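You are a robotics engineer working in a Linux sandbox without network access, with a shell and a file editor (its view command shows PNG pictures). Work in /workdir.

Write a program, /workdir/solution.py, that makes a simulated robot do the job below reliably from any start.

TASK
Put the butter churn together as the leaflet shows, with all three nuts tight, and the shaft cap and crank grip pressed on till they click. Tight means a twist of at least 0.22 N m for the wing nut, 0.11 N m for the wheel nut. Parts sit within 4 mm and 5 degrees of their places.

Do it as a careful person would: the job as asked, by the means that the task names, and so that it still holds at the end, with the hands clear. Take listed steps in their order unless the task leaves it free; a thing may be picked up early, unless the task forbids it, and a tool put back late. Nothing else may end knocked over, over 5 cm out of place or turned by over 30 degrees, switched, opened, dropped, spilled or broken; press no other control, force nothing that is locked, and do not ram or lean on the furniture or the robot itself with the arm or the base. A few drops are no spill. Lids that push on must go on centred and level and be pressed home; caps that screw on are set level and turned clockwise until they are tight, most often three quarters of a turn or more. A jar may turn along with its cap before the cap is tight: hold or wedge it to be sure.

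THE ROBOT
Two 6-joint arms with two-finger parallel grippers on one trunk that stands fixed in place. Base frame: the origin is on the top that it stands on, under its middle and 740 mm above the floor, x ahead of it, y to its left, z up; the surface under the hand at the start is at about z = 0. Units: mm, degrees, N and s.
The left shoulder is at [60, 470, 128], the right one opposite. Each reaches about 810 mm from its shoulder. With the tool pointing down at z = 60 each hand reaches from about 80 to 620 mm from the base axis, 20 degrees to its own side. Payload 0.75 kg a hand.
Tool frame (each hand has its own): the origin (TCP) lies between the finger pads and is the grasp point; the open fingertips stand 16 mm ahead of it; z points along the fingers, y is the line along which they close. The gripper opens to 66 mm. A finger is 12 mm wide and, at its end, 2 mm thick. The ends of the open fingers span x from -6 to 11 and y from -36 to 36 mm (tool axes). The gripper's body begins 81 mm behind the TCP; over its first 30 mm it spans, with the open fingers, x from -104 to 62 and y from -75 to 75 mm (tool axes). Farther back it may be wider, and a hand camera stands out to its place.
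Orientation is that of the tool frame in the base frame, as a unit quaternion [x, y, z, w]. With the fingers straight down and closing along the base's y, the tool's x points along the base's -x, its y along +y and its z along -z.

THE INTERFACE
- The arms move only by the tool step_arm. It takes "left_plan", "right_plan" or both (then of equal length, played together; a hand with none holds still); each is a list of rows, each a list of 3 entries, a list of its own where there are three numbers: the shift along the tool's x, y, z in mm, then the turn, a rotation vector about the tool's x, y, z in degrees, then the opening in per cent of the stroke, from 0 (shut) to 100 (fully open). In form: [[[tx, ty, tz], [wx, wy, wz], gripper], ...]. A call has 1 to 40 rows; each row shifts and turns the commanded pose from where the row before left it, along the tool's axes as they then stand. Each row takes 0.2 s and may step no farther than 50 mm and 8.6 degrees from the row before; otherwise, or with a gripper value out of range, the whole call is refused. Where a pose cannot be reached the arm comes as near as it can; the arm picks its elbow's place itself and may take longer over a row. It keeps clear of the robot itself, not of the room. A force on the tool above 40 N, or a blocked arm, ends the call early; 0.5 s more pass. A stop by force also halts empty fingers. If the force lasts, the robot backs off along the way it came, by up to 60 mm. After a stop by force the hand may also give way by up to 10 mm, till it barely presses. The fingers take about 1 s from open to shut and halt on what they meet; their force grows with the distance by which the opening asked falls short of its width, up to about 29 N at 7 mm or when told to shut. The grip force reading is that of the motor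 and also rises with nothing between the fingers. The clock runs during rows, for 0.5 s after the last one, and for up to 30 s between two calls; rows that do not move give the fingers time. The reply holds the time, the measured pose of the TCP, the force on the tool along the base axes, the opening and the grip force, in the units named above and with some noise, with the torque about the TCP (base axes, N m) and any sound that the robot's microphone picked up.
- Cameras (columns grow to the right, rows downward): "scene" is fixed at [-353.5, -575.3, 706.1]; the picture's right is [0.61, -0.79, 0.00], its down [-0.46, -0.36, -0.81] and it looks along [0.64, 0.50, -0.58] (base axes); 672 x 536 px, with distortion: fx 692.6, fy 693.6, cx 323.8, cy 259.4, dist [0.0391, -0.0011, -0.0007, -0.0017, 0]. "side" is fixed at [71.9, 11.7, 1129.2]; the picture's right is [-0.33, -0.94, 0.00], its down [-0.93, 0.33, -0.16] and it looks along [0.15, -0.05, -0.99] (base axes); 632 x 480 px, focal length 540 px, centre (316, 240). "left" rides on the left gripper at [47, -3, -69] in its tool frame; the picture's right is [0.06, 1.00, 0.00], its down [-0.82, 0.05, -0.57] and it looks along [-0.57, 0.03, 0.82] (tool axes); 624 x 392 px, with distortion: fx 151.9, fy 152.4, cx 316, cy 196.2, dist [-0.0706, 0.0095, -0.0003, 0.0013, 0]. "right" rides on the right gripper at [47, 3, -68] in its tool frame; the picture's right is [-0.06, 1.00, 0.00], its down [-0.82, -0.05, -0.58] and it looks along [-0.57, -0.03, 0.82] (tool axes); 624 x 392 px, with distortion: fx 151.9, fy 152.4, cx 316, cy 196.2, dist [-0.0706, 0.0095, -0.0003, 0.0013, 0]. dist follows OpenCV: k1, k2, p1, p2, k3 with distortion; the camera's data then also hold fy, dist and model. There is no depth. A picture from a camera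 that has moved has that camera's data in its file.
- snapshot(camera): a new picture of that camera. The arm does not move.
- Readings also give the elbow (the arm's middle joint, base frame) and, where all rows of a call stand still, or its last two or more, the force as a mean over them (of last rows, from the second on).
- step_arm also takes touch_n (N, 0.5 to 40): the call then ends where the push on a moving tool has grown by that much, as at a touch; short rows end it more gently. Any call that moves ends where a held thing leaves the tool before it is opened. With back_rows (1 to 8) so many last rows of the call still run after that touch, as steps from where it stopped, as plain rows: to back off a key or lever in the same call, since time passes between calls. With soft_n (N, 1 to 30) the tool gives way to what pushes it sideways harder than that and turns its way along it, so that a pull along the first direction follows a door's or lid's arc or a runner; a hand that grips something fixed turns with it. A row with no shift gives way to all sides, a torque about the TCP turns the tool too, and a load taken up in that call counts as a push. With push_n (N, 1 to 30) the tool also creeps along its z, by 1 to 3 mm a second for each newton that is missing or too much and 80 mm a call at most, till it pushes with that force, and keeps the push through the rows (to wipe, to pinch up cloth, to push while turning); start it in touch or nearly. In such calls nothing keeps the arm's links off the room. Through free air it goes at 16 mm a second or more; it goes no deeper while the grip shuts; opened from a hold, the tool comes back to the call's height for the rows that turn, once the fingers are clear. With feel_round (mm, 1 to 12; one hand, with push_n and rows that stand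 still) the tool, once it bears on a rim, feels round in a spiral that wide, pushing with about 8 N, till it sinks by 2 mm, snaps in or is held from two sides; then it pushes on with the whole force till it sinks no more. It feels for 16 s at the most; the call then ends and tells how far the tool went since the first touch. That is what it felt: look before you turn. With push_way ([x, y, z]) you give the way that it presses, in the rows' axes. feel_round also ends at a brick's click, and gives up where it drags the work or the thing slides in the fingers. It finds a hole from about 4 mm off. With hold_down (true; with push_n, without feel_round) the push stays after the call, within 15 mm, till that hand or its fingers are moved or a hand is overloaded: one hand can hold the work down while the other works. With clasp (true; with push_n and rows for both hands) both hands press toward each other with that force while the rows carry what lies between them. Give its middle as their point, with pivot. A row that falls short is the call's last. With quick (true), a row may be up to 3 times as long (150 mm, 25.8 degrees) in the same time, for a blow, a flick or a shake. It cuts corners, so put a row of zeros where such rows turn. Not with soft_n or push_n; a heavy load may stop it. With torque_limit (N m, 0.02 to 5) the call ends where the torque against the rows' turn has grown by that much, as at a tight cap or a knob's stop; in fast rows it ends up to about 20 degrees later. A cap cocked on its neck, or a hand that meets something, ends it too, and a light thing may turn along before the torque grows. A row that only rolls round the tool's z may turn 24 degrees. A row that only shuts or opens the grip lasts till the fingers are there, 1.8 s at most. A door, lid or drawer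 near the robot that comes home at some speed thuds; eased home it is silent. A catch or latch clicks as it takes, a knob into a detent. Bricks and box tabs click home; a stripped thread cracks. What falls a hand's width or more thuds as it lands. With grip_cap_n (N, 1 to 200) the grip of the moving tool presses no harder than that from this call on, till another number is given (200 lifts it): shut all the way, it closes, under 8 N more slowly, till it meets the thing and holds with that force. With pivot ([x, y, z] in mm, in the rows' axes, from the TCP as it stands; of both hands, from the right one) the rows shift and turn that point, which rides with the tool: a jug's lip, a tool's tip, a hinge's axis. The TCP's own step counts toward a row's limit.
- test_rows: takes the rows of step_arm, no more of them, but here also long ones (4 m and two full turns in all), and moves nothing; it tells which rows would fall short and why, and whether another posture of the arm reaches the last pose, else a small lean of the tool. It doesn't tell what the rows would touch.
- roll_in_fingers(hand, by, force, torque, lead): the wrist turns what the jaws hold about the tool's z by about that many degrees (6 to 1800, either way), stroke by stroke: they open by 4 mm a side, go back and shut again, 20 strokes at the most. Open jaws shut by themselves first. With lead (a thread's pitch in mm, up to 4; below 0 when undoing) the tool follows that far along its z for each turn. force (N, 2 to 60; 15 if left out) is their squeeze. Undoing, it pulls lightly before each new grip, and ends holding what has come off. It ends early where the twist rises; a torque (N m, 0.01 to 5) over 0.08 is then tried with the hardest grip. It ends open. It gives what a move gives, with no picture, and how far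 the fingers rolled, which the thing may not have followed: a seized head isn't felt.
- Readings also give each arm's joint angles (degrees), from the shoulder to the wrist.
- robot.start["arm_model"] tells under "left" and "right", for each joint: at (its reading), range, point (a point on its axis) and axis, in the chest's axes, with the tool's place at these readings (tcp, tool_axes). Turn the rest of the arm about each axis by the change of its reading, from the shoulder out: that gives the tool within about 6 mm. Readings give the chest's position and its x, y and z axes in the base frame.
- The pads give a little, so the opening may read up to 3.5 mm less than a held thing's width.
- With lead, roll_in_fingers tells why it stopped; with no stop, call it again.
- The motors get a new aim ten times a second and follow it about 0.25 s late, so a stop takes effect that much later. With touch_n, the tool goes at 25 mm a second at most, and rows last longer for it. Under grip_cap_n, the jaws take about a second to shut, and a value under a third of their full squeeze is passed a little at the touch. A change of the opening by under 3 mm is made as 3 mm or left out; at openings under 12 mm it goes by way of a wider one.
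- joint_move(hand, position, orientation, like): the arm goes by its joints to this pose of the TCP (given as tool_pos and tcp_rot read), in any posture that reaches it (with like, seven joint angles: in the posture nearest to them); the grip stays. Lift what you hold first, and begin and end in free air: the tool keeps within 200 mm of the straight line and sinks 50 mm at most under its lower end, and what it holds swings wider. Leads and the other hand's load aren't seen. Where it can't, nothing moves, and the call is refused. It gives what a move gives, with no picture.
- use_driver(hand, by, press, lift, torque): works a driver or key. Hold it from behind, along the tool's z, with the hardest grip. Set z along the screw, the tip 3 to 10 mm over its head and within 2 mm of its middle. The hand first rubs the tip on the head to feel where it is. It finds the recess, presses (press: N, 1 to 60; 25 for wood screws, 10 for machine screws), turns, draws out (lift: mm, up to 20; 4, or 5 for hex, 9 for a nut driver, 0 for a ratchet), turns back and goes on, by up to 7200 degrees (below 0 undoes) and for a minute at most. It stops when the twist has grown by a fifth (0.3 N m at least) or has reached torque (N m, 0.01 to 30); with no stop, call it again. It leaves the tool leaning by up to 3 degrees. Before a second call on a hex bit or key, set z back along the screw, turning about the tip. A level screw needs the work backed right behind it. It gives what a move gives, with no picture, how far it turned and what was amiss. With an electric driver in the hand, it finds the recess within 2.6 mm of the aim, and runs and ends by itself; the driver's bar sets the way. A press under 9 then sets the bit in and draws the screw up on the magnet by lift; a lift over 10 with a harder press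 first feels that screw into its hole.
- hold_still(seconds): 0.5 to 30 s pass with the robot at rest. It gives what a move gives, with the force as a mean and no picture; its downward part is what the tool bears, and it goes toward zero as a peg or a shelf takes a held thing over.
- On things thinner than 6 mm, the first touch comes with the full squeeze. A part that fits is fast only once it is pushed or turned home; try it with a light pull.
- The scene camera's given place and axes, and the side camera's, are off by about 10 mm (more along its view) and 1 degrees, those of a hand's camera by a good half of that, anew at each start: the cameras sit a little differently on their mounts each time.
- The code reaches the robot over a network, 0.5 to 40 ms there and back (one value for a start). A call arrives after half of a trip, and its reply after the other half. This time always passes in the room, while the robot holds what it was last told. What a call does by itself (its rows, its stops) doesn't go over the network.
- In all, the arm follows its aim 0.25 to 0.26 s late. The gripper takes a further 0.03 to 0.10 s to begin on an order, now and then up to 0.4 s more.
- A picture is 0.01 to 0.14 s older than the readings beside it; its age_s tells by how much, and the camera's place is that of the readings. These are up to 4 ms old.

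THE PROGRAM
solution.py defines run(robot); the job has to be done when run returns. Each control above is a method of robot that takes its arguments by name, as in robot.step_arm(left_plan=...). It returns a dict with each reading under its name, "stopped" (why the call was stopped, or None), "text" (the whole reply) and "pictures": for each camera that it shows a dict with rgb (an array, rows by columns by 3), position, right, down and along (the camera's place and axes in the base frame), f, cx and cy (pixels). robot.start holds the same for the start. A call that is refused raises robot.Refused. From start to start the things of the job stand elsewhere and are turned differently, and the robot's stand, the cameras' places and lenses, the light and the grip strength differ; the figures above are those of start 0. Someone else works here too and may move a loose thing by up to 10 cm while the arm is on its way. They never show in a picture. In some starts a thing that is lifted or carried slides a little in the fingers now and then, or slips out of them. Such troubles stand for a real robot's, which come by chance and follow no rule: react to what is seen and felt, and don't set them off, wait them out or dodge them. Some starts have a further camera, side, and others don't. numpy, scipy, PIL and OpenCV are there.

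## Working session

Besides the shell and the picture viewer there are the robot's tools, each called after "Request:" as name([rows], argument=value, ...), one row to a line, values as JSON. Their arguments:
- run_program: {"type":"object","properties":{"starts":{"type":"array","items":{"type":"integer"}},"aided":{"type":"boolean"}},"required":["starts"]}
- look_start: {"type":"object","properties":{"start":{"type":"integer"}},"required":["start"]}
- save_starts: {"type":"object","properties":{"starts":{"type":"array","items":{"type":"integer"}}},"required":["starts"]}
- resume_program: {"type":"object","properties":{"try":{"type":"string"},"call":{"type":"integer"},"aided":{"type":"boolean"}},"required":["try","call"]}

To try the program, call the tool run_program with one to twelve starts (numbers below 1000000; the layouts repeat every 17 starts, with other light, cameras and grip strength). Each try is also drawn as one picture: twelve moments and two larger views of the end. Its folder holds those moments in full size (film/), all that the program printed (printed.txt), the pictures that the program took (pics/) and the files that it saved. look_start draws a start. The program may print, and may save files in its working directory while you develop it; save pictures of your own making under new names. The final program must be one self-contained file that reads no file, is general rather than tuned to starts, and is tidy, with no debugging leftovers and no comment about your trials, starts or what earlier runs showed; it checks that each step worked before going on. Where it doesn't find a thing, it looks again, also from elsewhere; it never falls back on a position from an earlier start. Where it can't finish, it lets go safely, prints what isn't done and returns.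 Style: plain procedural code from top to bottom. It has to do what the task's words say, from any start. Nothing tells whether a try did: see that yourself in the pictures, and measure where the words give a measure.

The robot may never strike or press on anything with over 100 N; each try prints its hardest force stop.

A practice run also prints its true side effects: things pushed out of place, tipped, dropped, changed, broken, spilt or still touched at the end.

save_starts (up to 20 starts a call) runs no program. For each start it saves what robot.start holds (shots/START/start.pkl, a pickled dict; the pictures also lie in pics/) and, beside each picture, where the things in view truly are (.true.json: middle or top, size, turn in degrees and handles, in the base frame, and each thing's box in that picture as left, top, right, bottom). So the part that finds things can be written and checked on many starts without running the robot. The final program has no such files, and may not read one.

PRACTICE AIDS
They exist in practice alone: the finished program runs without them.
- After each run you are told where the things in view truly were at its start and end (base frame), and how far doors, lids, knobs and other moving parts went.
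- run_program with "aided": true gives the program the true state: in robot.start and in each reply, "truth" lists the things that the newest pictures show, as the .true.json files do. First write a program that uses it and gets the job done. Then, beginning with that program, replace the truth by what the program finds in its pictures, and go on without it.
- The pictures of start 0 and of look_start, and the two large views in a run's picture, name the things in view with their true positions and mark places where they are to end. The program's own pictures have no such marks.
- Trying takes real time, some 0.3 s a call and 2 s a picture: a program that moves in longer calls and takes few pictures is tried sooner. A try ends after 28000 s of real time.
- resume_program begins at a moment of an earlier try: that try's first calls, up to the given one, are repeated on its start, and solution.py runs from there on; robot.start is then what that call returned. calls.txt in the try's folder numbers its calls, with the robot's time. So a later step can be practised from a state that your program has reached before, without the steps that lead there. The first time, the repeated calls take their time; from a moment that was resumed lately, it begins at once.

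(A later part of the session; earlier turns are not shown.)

```bash
cd /workdir; cat src/d_shapes.py src/e_fit.py src/f_hands.py
```

```text
# ---------------------------------------------------------------- the parts' shapes

def circle(radius, at=(0, 0)):
    a = np.linspace(0, 2 * np.pi, 97)[:-1]
    return np.c_[np.cos(a), np.sin(a)] * radius + at


def rounded(length, width, corner=0.0):
    """Outline of a rectangle with round corners."""
    quarter = circle(corner)[:25:4] + [length / 2 - corner, width / 2 - corner]
    return np.vstack([quarter, quarter[::-1] * [-1, 1], -quarter, quarter[::-1] * [1, -1]])


def repeated(piece, count):
    """Outline made of a piece that repeats round the middle."""
    return np.vstack([np.array(piece) @ rot_z(360 * k / count)[:2, :2].T for k in range(count)])


def filled(outlines, cell):
    """A raster of the area within some outlines, with the origin in its middle."""
    half = int(max(abs(o).max() for o in outlines) / cell) + 3
    raster = np.zeros((2 * half + 1, 2 * half + 1), np.uint8)
    for outline in outlines:
        cv2.fillPoly(raster, [np.round((outline[:, ::-1] / cell + half) * 16).astype(np.int32)], 1, shift=4)
    return raster, half


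def joined(*outlines):
    raster, half = filled(outlines, 0.1)
    contour = cv2.findContours(raster, cv2.RETR_EXTERNAL, cv2.CHAIN_APPROX_NONE)[0][0]
    return (cv2.approxPolyDP(contour, 1.2, True)[:, 0, ::-1] - half) * 0.1


def slab(outline, low, high, hole=False, axes=np.eye(3), rims=(True, True)):
    """An outline drawn out between two heights."""
    raster, half = filled([outline], 0.25)
    depth = cv2.distanceTransform(raster, cv2.DIST_L2, 3) - cv2.distanceTransform(1 - raster, cv2.DIST_L2, 3)
    return Record(outline=outline, low=low, high=high, hole=hole, axes=axes, rims=rims, depth=depth * 0.25, half=half,
                  profile=None)


def turned(profile, at=(0, 0), hole=False, rims=(True, True)):
    """A round piece, from its radius at rising heights."""
    profile = np.array(profile, float)
    return Record(profile=profile, at=np.array(at, float), low=profile[0, 0], high=profile[-1, 0], hole=hole,
                  axes=np.eye(3), rims=rims)


def disc(radius, low, high, at=(0, 0), hole=False, rims=(True, True)):
    return turned([(low, radius), (high, radius)], at, hole, rims)


def depth_in(piece, points):
    """How far points lie inside a piece; negative outside."""
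    local = points @ piece.axes
    if piece.profile is None:
        index = np.clip(np.round(local[:, :2] / 0.25).astype(int) + piece.half, 0, 2 * piece.half)
        across = piece.depth[index[:, 0], index[:, 1]]
    else:
        across = np.interp(local[:, 2], *piece.profile.T) - norm(local[:, :2] - piece.at)
    return across if piece.hole else np.minimum(across, np.minimum(local[:, 2] - piece.low, piece.high - local[:, 2]))


def inside(shape, points):
    solid = np.zeros(len(points), bool)
    near = np.flatnonzero((norm(points[:, :2]) < shape.radius) & (points[:, 2] > 0) & (points[:, 2] < shape.height))
    points = points[near]
    for piece in shape.pieces:
        if piece.hole:
            solid[near] &= ~((depth_in(piece, points) > -0.4) & (points[:, 2] >= piece.low) & (points[:, 2] <= piece.high))
        else:
            solid[near] |= depth_in(piece, points) > 0.4
    return solid


def along_outline(outline, spacing):
    """Evenly spaced points of an outline, with its direction there."""
    closed = np.vstack([outline, outline[:1]])
    run = np.r_[0, np.cumsum(norm(np.diff(closed, axis=0)))]
    marks = np.arange(0.4, run[-1] - 0.3, spacing)
    ahead, behind = (np.c_[np.interp(marks + d, run, closed[:, 0]), np.interp(marks + d, run, closed[:, 1])] for d in (0.3, -0.3))
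    return (ahead + behind) / 2, (ahead - behind) / norm(ahead - behind)[:, None]


def make_shape(pieces, spacing, period=0, clear=False):
    """A part's edges (point, direction), round flanks (axis point, radius, slope) and balls. period: its symmetry."""
    edges, flanks, balls = [np.zeros((0, 6))], [np.zeros((0, 5))], []
    for piece in pieces:
        round_piece = piece.profile is not None
        rims = [circle(r, piece.at) for r in piece.profile[[0, -1], 1]] if round_piece else [piece.outline] * 2
        for outline, z, shown in zip(rims, (piece.low, piece.high), piece.rims):
            xy, way = along_outline(outline, min(spacing, np.ptp(outline) / 6))
            if shown:
                edges.append(np.c_[np.c_[xy, np.full(len(xy), z)] @ piece.axes.T, np.c_[way, 0 * way[:, 0]] @ piece.axes.T])
        if piece.hole:
            continue
        levels = np.arange(piece.low + 1, piece.high - 0.9, spacing)
        if round_piece:
            radii = [np.interp(levels + d, *piece.profile.T) for d in (0, 0.5, -0.5)]
            flanks.append(np.c_[np.tile(piece.at, (len(levels), 1)), levels, radii[0], radii[1] - radii[2]])
        elif len(piece.outline) == 4:
            edges += [np.c_[np.tile(corner, (len(levels), 1)), levels, np.tile(UP, (len(levels), 1))] for corner in piece.outline]
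        widest = circle(piece.profile[:, 1].max(), piece.at) if round_piece else piece.outline
        if np.ptp(widest, axis=0).max() < 16:
            balls.append(rod((*widest.mean(0), piece.low + 2), (*widest.mean(0), piece.high - 2), np.ptp(widest[:, 0]) / 2))
        else:
            xy = along_outline(widest, 7)[0]
            for z in np.arange(piece.high - 1, piece.low, -14):
                balls.append(np.c_[np.c_[xy, np.full(len(xy), z)] @ piece.axes.T, np.full(len(xy), 1.5)])
    edges, balls = np.vstack(edges), np.vstack(balls)
    return Record(pieces=pieces, clear=clear, edges=edges, flanks=np.vstack(flanks), balls=balls, period=period,
                  radius=(norm(balls[:, :2]) + balls[:, 3]).max() + 2.5, height=max((p.high for p in pieces if p.axes[2, 2] > 0.9)) + 10)


def square(side):
    return repeated([(side / 2, side / 2)], 4)


def gear(teeth, root, tip, root_width, middle_width, tip_width):
    flank = np.array([(root, root_width / 2), (0.45 * root + 0.55 * tip, middle_width / 2), (tip, tip_width / 2)])
    return repeated(np.vstack([flank * [1, -1], flank[::-1]]), teeth)


STUD, AXLE, CORK_HOLE, CRANK = 72.0, 50.0, -33.0, 29.0
TOP, BOTTOM, NEITHER = (False, True), (True, False), (False, False)


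def make_shapes():
    ends = ((STUD, 0), (-STUD, 0))
    wing = np.array([(7.5, 3), (15.7, 6.2), (18, 15.5), (17.2, 18.2), (14, 19.8), (10.5, 19.4), (6.5, 11)])
    return {
        "base": make_shape([slab(rounded(190, 130, 14), 0, 10), disc(59, 10, 15.5, rims=TOP), disc(55, 10, 15.5, hole=True, rims=TOP)]
                           + [piece for at in ends for piece in (
                               disc(7, 10, 13, at, rims=TOP), disc(3.7, 13, 148, at, rims=TOP))], 5, 180),
        "jar": make_shape([disc(52, 0, 112), disc(49, 4, 112, hole=True, rims=TOP), disc(11, 4, 31.5, rims=TOP),
                           disc(6.6, 30, 31.5, hole=True, rims=TOP)], 5, clear=True),
        "holder": make_shape([disc(22, 0, 26)], 3),
        "shaft": make_shape([disc(3.5, 0, 25, rims=BOTTOM), disc(9, 25, 29), slab(square(8), 29, 94, rims=NEITHER),
                             disc(3.5, 96, 136, rims=NEITHER), slab(square(5), 136, 151, rims=NEITHER),
                             disc(2, 152, 158, rims=TOP)], 2, 90),
        "paddle": make_shape([slab(repeated([(10.8, -3), (40.8, -3), (40.8, 3), (10.8, 3), (10.8, 10.8)], 4), 0, 30),
                              slab(square(8.7), 0, 30, hole=True, rims=TOP)], 3, 90),
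        "seal": make_shape([disc(48, 0, 11, rims=BOTTOM), disc(55, 11, 14), disc(43.4, 0, 14, hole=True)], 4),
        "lid": make_shape([slab(joined(circle(58.3), rounded(172, 30, 8), circle(15, (0, AXLE))), 0, 14), disc(12, 14, 26),
                           disc(3.7, 14, 47, (0, AXLE)), disc(2.7, 47, 55, (0, AXLE), rims=TOP), disc(3.9, 0, 26, hole=True, rims=TOP),
                           disc(9.6, 0, 14, (0, CORK_HOLE), True, TOP)] + [disc(4.6, 0, 14, at, True, TOP) for at in ends], 4, 360),
        "wing nut": make_shape([disc(7.8, 0, 11.3), slab(wing, -2, 2, axes=rot_x(90)), slab(wing * [-1, 1], -2, 2, axes=rot_x(90)),
                                disc(4.4, 0, 11.3, hole=True)], 1.2, 180),
        "cork": make_shape([turned([(0, 8.2), (2, 9.2), (11, 9.2)], rims=BOTTOM), disc(12.9, 11, 25.3)], 1.5),
        "pinion": make_shape([slab(gear(10, 9, 13.8, 3.8, 3, 1.5) @ rot_z(18)[:2, :2].T, 0, 9.7), disc(8, 9.7, 16, rims=TOP),
                              slab(square(5.9), 0, 16, hole=True, rims=TOP)], 1.2, 180),
        "cap": make_shape([turned([(0, 8), (12.5, 8), (14.2, 7.2)])], 1.2),
        "spacer": make_shape([disc(9.4, 0, 12), disc(4.4, 0, 12, hole=True)], 1.2),
        "wheel": make_shape([slab(gear(32, 35.5, 40.3, 5, 3.4, 1.4) @ rot_z(5.625)[:2, :2].T, 0, 10, rims=TOP), disc(11, 10, 19),
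                             disc(7, 10, 12, (CRANK, 0), rims=TOP), disc(2.8, 12, 27, (CRANK, 0), rims=TOP),
                             disc(3.9, 0, 19, hole=True, rims=TOP)], 2, 360),
        "wheel nut": make_shape([disc(7.8, 0, 11, rims=BOTTOM), slab(repeated([polar(12.2, 0)[:2], polar(11, 22.5)[:2]], 8), 11, 21.5)], 1.2, 45),
        "grip": make_shape([turned([(0, 7.5), (24, 7.5), (29, 8.5), (36, 10.2), (42, 10.3), (45.5, 9.5), (47.5, 7.5), (48, 5)], rims=BOTTOM),
                            disc(3.5, 0, 15, hole=True, rims=BOTTOM)], 1.5),
        "wheel from afar": make_shape([disc(38.5, 0, 10, rims=TOP), disc(11, 10, 19), disc(7, 10, 12, (CRANK, 0), rims=TOP),
                                       disc(2.8, 12, 27, (CRANK, 0), rims=TOP)], 3, 360),
        "pinion from afar": make_shape([disc(12.3, 0, 9.7), disc(8, 9.7, 16, rims=TOP)], 2),
        "wheel nut from afar": make_shape([disc(7.8, 0, 11, rims=BOTTOM), disc(11.7, 11, 21.5)], 2),
        "crank pin": make_shape([disc(7, 10, 12, (CRANK, 0), rims=TOP), disc(2.8, 12, 27, (CRANK, 0), rims=TOP)], 1, 360),
        "shaft's top": make_shape([slab(square(5), 136, 151, rims=NEITHER), disc(2, 152, 158, rims=TOP)], 1, 90),
        "pinion's hole": make_shape([disc(8, 9.7, 16, rims=NEITHER), slab(square(5.9), 0, 16, hole=True, rims=TOP)], 0.5, 90),
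    }


# ---------------------------------------------------------------- fitting shapes to the edges in pictures

RAY_STEPS = np.r_[0.8, 1.6, 2.5, 4:30:2, 30:130:5]
ON_TABLE = np.array([1, 1, 0, 0, 0, 1.0])


def edge_maps(view):
    """The products of the picture's colour slopes, in units of its noise."""
    if not hasattr(view, "slopes"):
        image = blur(np.sqrt(view.rgb.astype(np.float32) + 3), 0.8)
        grey = image.mean(2, keepdims=True)
        image = grey + 1.6 * (image - grey)
        du, dv = cv2.Scharr(image, cv2.CV_32F, 1, 0), cv2.Scharr(image, cv2.CV_32F, 0, 1)
        slopes = np.dstack([(du * du).sum(2), (du * dv).sum(2), (dv * dv).sum(2)])
        noise = np.percentile(slopes[..., 0] + slopes[..., 2], 35)
        view.slopes = slopes / np.float32(max(noise, 3.0))
    return view.slopes


def unseen(view, points, solids):
    """Which points are off the picture, or behind the fingers or some solids (shape, place, axes)."""
    pixels = project(view, points)
    hidden = (pixels < 3).any(1) | (pixels > np.array(view.rgb.shape[1::-1]) - 4).any(1)
    way = view.eye - points
    length = norm(way)[:, None]
    marks = (points[:, None] + (way / length)[:, None] * np.minimum(RAY_STEPS, length)[..., None]).reshape(-1, 3)
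    for shape, p, axes in solids:
        if not shape.clear:
            hidden |= inside(shape, (marks - p) @ axes).reshape(len(points), -1).any(1)
    x, y, z = np.moveaxis((view.eye - (way / length)[:, None] * np.minimum(np.arange(16, 110, 3), length)[..., None] - view.p) @ view.axes, 2, 0)
    back, out = 16 - z, abs(y) - view.opening / 2
    return hidden | ((back > -1.5) & (abs(x - PAD) < 6.5 + 0.25 * back) & (out > -0.7) & (out < 4.5 + 0.27 * back)).any(1)


def seen_edges(view, shape, p, axes, others=()):
    """Points and directions, in the part's axes, of the edges that this view should show."""
    eye = (view.eye - p) @ axes
    points, ways = [shape.edges[:, :3]], [shape.edges[:, 3:]]
    middle, radius, slope = shape.flanks[:, :3], shape.flanks[:, 3], shape.flanks[:, 4]
    to_eye = eye - middle
    cosine = (radius + slope * to_eye[:, 2]) / np.maximum(norm(to_eye[:, :2]), 1e-6)
    shows = abs(cosine) < 0.9
    for side in (1, -1):
        a = np.arctan2(to_eye[shows, 1], to_eye[shows, 0]) + side * np.arccos(cosine[shows])
        out = np.c_[np.cos(a), np.sin(a), 0 * a]
        points.append(middle[shows] + out * radius[shows, None])
        ways.append(UP + out * slope[shows, None])
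    points, ways = np.vstack(points), np.vstack(ways)
    solids = [(shape, p, axes)] + [(part.shape, part.p, part.axes) for part in others]
    shown = ~unseen(view, points @ axes.T + p, solids)
    return points[shown], ways[shown]


def edge_tracks(views, shape, p, axes, others, pivot, basis):
    """For each view: pixels and normals of the edges, and how the pixels move with the part's six freedoms."""
    tracks = []
    for view in views:
        points, ways = seen_edges(view, shape, p, axes, others)
        points, ways = points @ axes.T + p, ways @ axes.T
        pixels = project(view, points)
        tangent = project(view, points + 0.1 * ways) - pixels
        scale = 0.1 * view.matrix[0, 0] / norm(points - view.eye)
        long = norm(tangent) > 0.3 * scale
        points, pixels, tangent = points[long], pixels[long], tangent[long] / norm(tangent[long])[:, None]
        shifts = [0.1 * b for b in basis.T] + [np.cross(0.1 * DEG * b, points - pivot) for b in basis.T]
        motion = np.stack([project(view, points + s) - pixels for s in shifts], 2) / 0.1
        if len(points):
            tracks.append((edge_maps(view), pixels, tangent[:, ::-1] * [1, -1], motion))
    return tracks


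def across_edges(slopes, pixels, normals):
    """Squared slope across and along the edges, at pixels (..., edge, 2)."""
    s = sample(slopes, pixels)
    u, v = normals.T
    across = s[..., 0] * u * u + 2 * s[..., 1] * u * v + s[..., 2] * v * v
    return np.maximum(across, 0), np.maximum(s[..., 0] + s[..., 2] - across, 0)


def edge_support(tracks, steps):
    """How well the pictures bear out the edges, from 0 to about 1, after each of these steps."""
    total, count = 0, 0
    for slopes, pixels, normals, motion in tracks:
        some = np.s_[::max(len(pixels) * len(steps) // 400000, 1)]
        shifted = pixels[some] + np.einsum("nuk,hk->hnu", motion[some], steps)
        across, along = across_edges(slopes, shifted, normals[some])
        support = (across - along) / (across + along + 6) * (0.6 + 0.4 * across / (across + 150))
        total, count = total + support.mean(1) * len(pixels), count + len(pixels)
    return total / max(count, 1) + np.zeros(len(steps))


def edge_misfits(tracks, reach):
    """Distance to the picture's edge along each normal, its weight, and how it changes with the six freedoms."""
    offsets = np.arange(-reach - 1, reach + 1.1, 0.5)
    misfits, weights, changes = [], [], []
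    for slopes, pixels, normals, motion in tracks:
        across, along = across_edges(slopes, pixels + offsets[:, None, None] * normals, normals)
        strength = np.sqrt(across)
        peaks = (strength[2:-2] >= strength[1:-3]) & (strength[2:-2] > strength[3:-1]) & (across[2:-2] > along[2:-2])
        merit = peaks * np.sqrt(strength[2:-2]) * np.exp(-0.5 * (offsets[2:-2, None] / (0.6 * reach)) ** 2)
        best, each = merit.argmax(0) + 2, np.arange(len(pixels))
        three = [strength[best + d, each] for d in (-2, 0, 2)]
        misfits.append(offsets[best] + np.clip(peak_offset(three), -0.5, 0.5))
        weights.append((merit.max(0) > 0) * three[1] ** 2 / (three[1] ** 2 + 12))
        changes.append(np.einsum("nu,nuk->nk", normals, motion))
    return np.concatenate(misfits), np.concatenate(weights), np.vstack(changes)


def fit(views, shape, p, axes, spread, others=(), pivot=None, basis=np.eye(3), search=True):
    """Fits a shape to the views, starting from a pose that is known to within spread (3 mm, 3 degrees along basis).

    Gives place, axes and the edges' support."""
    spread, total = np.array(spread, float), np.zeros(6)
    pivot = p if pivot is None else pivot
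    widest = 3 + spread[3:].argmax()
    if spread[widest] > 10:
        angles = np.linspace(-1, 1, 2 * int(spread[widest] / 14 + 0.5) + 1)
        turns = [rot(a * spread[widest] * basis[:, widest - 3]) for a in angles]
        spread[widest] = 6
        fits = [fit(views, shape, pivot + turn @ (p - pivot), turn @ axes, spread, others, pivot, basis) for turn in turns]
        return fits[int(np.argmax([support for _, _, support in fits] - 0.02 * angles ** 2))]
    free = spread > 0
    dice = np.random.default_rng(0)
    for stage in ((1.0, 0.25) if search else ()) + (None,) * 5:
        tracks = edge_tracks(views, shape, p, axes, others, pivot, basis)
        if sum(len(track[1]) for track in tracks) < 12:
            return p, axes, 0.0
        if stage:
            steps = dice.uniform(-1.5, 1.5, (1500, 6)) * spread * stage
            for shrink in (0.25, 0.1, 0):
                merit = edge_support(tracks, steps) - 0.01 * (((total + steps)[:, free] / spread[free]) ** 2).sum(1)
                best = steps[np.argsort(-merit)[:10]]
                steps = np.vstack([best, np.repeat(best, 30, 0) + dice.normal(0, shrink * stage, (300, 6)) * spread])
            step = best[0]
        else:
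            misfit, weight, change = edge_misfits(tracks, 2)
            step = np.zeros(6)
            for _ in range(3):
                w = weight / (1 + ((misfit - change @ step) / 0.5) ** 2) / 1.5 ** 2
                a = change[:, free]
                step[free] = np.linalg.solve(a.T @ (a * w[:, None]) + np.diag(spread[free] ** -2),
                                             a.T @ (w * misfit) - total[free] / spread[free] ** 2)
        total += step
        turn = rot(basis @ step[3:])
        p, axes, pivot = pivot + turn @ (p - pivot) + basis @ step[:3], turn @ axes, pivot + basis @ step[:3]
    return p, axes, float(edge_support(tracks, step[None])[0])




def evidence(view, shape, p, axes, support):
    """How many edge points of a fitted shape a view bears out."""
    return support * len(seen_edges(view, shape, p, axes)[0])


def edges_near(view, pixels, normals):
    return edge_misfits([(edge_maps(view), pixels, normals, np.zeros((len(pixels), 2, 6)))], 2)[:2]


def clear_edges(view, part):
    """Pixels and normals of those of a part's edges that a view shows clearly."""
    for _, pixels, normals, _ in edge_tracks([view], part.shape, part.p, part.axes, (), part.p, np.eye(3)):
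        misfit, weight = edges_near(view, pixels, normals)
        clear = (weight > 0.7) & (abs(misfit) < 1)
        return (pixels + misfit[:, None] * normals)[clear], normals[clear]
    return np.zeros((0, 2)), np.zeros((0, 2))


def share_in_place(view, pixels, normals):
    """The share of some edges that a view still shows where they were, in the direction in which it is least."""
    if len(pixels) < 12:
        return 0.0
    misfit, weight = edges_near(view, pixels, normals)
    pull = (normals @ circle(1)[:48:4].T) ** 4
    return ((((weight > 0.4) & (abs(misfit) < 0.7)) @ pull + 0.5) / (pull.sum(0) + 1)).min()
# ---------------------------------------------------------------- fine moves

SWINGING = np.array([1, 0, 0, 1, 0, 1], bool)


def jacobian(q):
    """Shift (mm) and turn (degrees) of the tool for each degree of each joint."""
    p, axes, _ = forward(q)
    moves = [forward(q + 0.01 * unit) for unit in np.eye(6)]
    return np.array([np.r_[p1 - p, rot_vector(axes1 @ axes.T)] for p1, axes1, _ in moves]).T / 0.01


def settle(arm, p, axes, tolerance=0.5, points=np.zeros((1, 3)), back=16, tries=6):
    """Comes down to a pose again and again along the same way, till some points of the tool are in place within tolerance.

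    Each joint then rests on the same side of its friction, and stays there when the tool goes on downward."""
    if not within_reach(arm, p, axes, 604, 3):
        raise Trouble("the %s arm does not reach there" % arm.name)
    goal = joints_for(arm, p, axes)
    above = np.where(SWINGING, 0, joints_for(arm, p + back * UP, axes) - goal)
    retreat = np.where(SWINGING, 1.0, np.copysign(np.maximum(abs(above), 2 * SLACK + 0.5), above))
    bias = arm.settled[1] * (norm(goal - arm.settled[0]) < 25)
    for gain in (0.9, 0.6, 0.5, 0.4, 0.4, 0.4)[:tries]:
        aim = goal - sag(goal) - SLACK * np.sign(retreat) + bias
        drive(arm, [aim + retreat, aim + retreat, aim + (above + retreat * ~SWINGING) / 2, aim + above / 2, aim], 6)
        bias = np.clip(bias + gain * (goal - arm.q), -5, 5)
        miss = arm.p - p + points @ (arm.axes - axes).T
        note('    settle', miss[0], arm.q - goal)
        if norm(miss[:, :2]).max() < tolerance and abs(miss[0, 2]) < 1 + 2 * tolerance:
            break
    arm.settled, arm.level = (goal, bias), arm.p[2]
    return miss


def shift(arm, by, turn=(0, 0, 0), about=None, step=4.0, still=0, **options):
    """Moves the aim by so much, leaving its lead on the arm as it is; the turn is in base axes, about a point."""
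    about = arm.p if about is None else about
    count = int(max(norm(by) / 12, norm(turn) / 7)) + 1
    aims = []
    for t in np.linspace(0, 1, count + 1)[1:]:
        swung = rot(t * np.array(turn, float))
        aims.append(arm.aim - arm.q + joints_for(arm, about + t * np.array(by) + swung @ (arm.p - about), swung @ arm.axes))
    return drive(arm, aims, step, still, **options)


def sink(arm, z, stride=5.0):
    """Lowers the settled tool to height z in strides, never leaning hard on what it meets; tells whether it got there."""
    while arm.p[2] > z + 0.7:
        before = arm.p[2]
        lag = before - arm.level
        if lag > 7.5:
            return False
        by = min(stride, before - z, stride + 4 - lag)
        arm.level -= by
        if shift(arm, -by * UP, step=3):
            return False
        note('    sink', by, arm.p[2] - arm.level, arm.p, arm.force)
        if before - arm.p[2] > 0.4 * stride:
            arm.level = max(arm.level, arm.p[2] - 4)
    return True


def edge_up(arm, p, axes):
    """Takes up what is left of the way to a pose in a few small shifts."""
    for share in (1, 0.7, 0.7, 0.5):
        turn = rot_vector(axes @ arm.axes.T)
        if norm(p - arm.p) < 1.7 and norm(turn) < 4:
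            break
        shift(arm, share * (p - arm.p), turn, still=1)


def move_to(arm, p, axes=None, step=20.0):
    """Goes along a straight line."""
    return follow(arm, line_of(arm, arm.p, arm.axes, p, arm.axes if axes is None else axes), step)


def strain(arm, force, at):
    """How far the joints' aims must lead for the tool to push with a force at a point."""
    return jacobian(arm.q).T @ np.r_[force * 1e-3, np.cross(at - arm.p, force) * 1e-3 * DEG] / DEG / STIFFNESS


# ---------------------------------------------------------------- looking closely

def view_poses(arm, target, toward, distance):
    """Tool poses from which the camera sees the target from that direction, the handiest first."""
    eye, poses = target + distance * toward, []
    out = bearing(target - arm.shoulder)
    for yaw in range(-150, 151, 30):
        for pitch in (0, 20, 40, 60):
            axes = facing(out + yaw, 0)
            axes = rot_z(out) @ rot_y(-pitch) @ rot_z(-out) @ axes
            _, y, z = -toward @ axes @ arm.mount_axes
            _, top_y, top_z = (0.35 * UP - toward) @ axes @ arm.mount_axes
            p = eye - axes @ (arm.mount + arm.errors[14:17])
            if z > 0.6 and -0.8 < y / z < -0.1 and -1.2 < top_y / top_z < -0.1 and p[2] > 40 and within_reach(arm, p, axes, 590):
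                q = joints_for(arm, p, axes)
                poses.append((abs(q - arm.q) @ [1, 1, 1, 0.5, 0.5, 0.3] + 150 * (1 - z) + 0.3 * abs(q[3]), p, axes))
    return [pose[1:] for pose in sorted(poses, key=lambda pose: pose[0])]


def look_from(arm, target, azimuths, elevations, distances):
    """A picture of the target from the first of these places that the arm can get to, or None."""
    balls, load = obstacles(arm), load_balls(arm)
    for distance in distances:
        for azimuth in azimuths:
            for elevation in elevations:
                toward = polar(np.cos(elevation * DEG), azimuth, np.sin(elevation * DEG))
                for p, axes in view_poses(arm, target, toward, distance)[:5]:
                    q = joints_for(arm, p, axes)
                    path = clearance(arm, q, balls, load=load) > 16 and route(arm, arm.q, q)
                    if path and not follow(arm, path, 45):
                        reset_aim(arm)
                        return look(arm)
    return None


def look_round(arm, target, distance, elevations, sides):
    """Pictures of the target from these sides, counted from the side of the arm's shoulder."""
    home, arm.grip = bearing(arm.shoulder - target) + world.dice.uniform(-15, 15) * (world.setbacks > 0), 66.0
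    views = [look_from(arm, target, home + side + np.array([0, 20, -20]), elevations, distance * np.array([1, 1.3]))
             or look_from(arm, target, home + side * np.array([0.5, 1, 0]), (*elevations, 80), distance * np.array([1, 1.3, 1.8]))
             for side in sides]
    return [view for view in views if view]


def nearest_arm(p):
    return min(world.arms, key=lambda arm: norm(arm.shoulder - p))


def park(arm):
    travel(arm, at_height(arm.shoulder + polar(250, 0), 260), facing(0))


def make_way(arm):
    """Parks the other arm."""
    for other in world.arms:
        if other is not arm and norm(other.p - other.shoulder - polar(250, 0, 130)) > 40:
            park(other)
```

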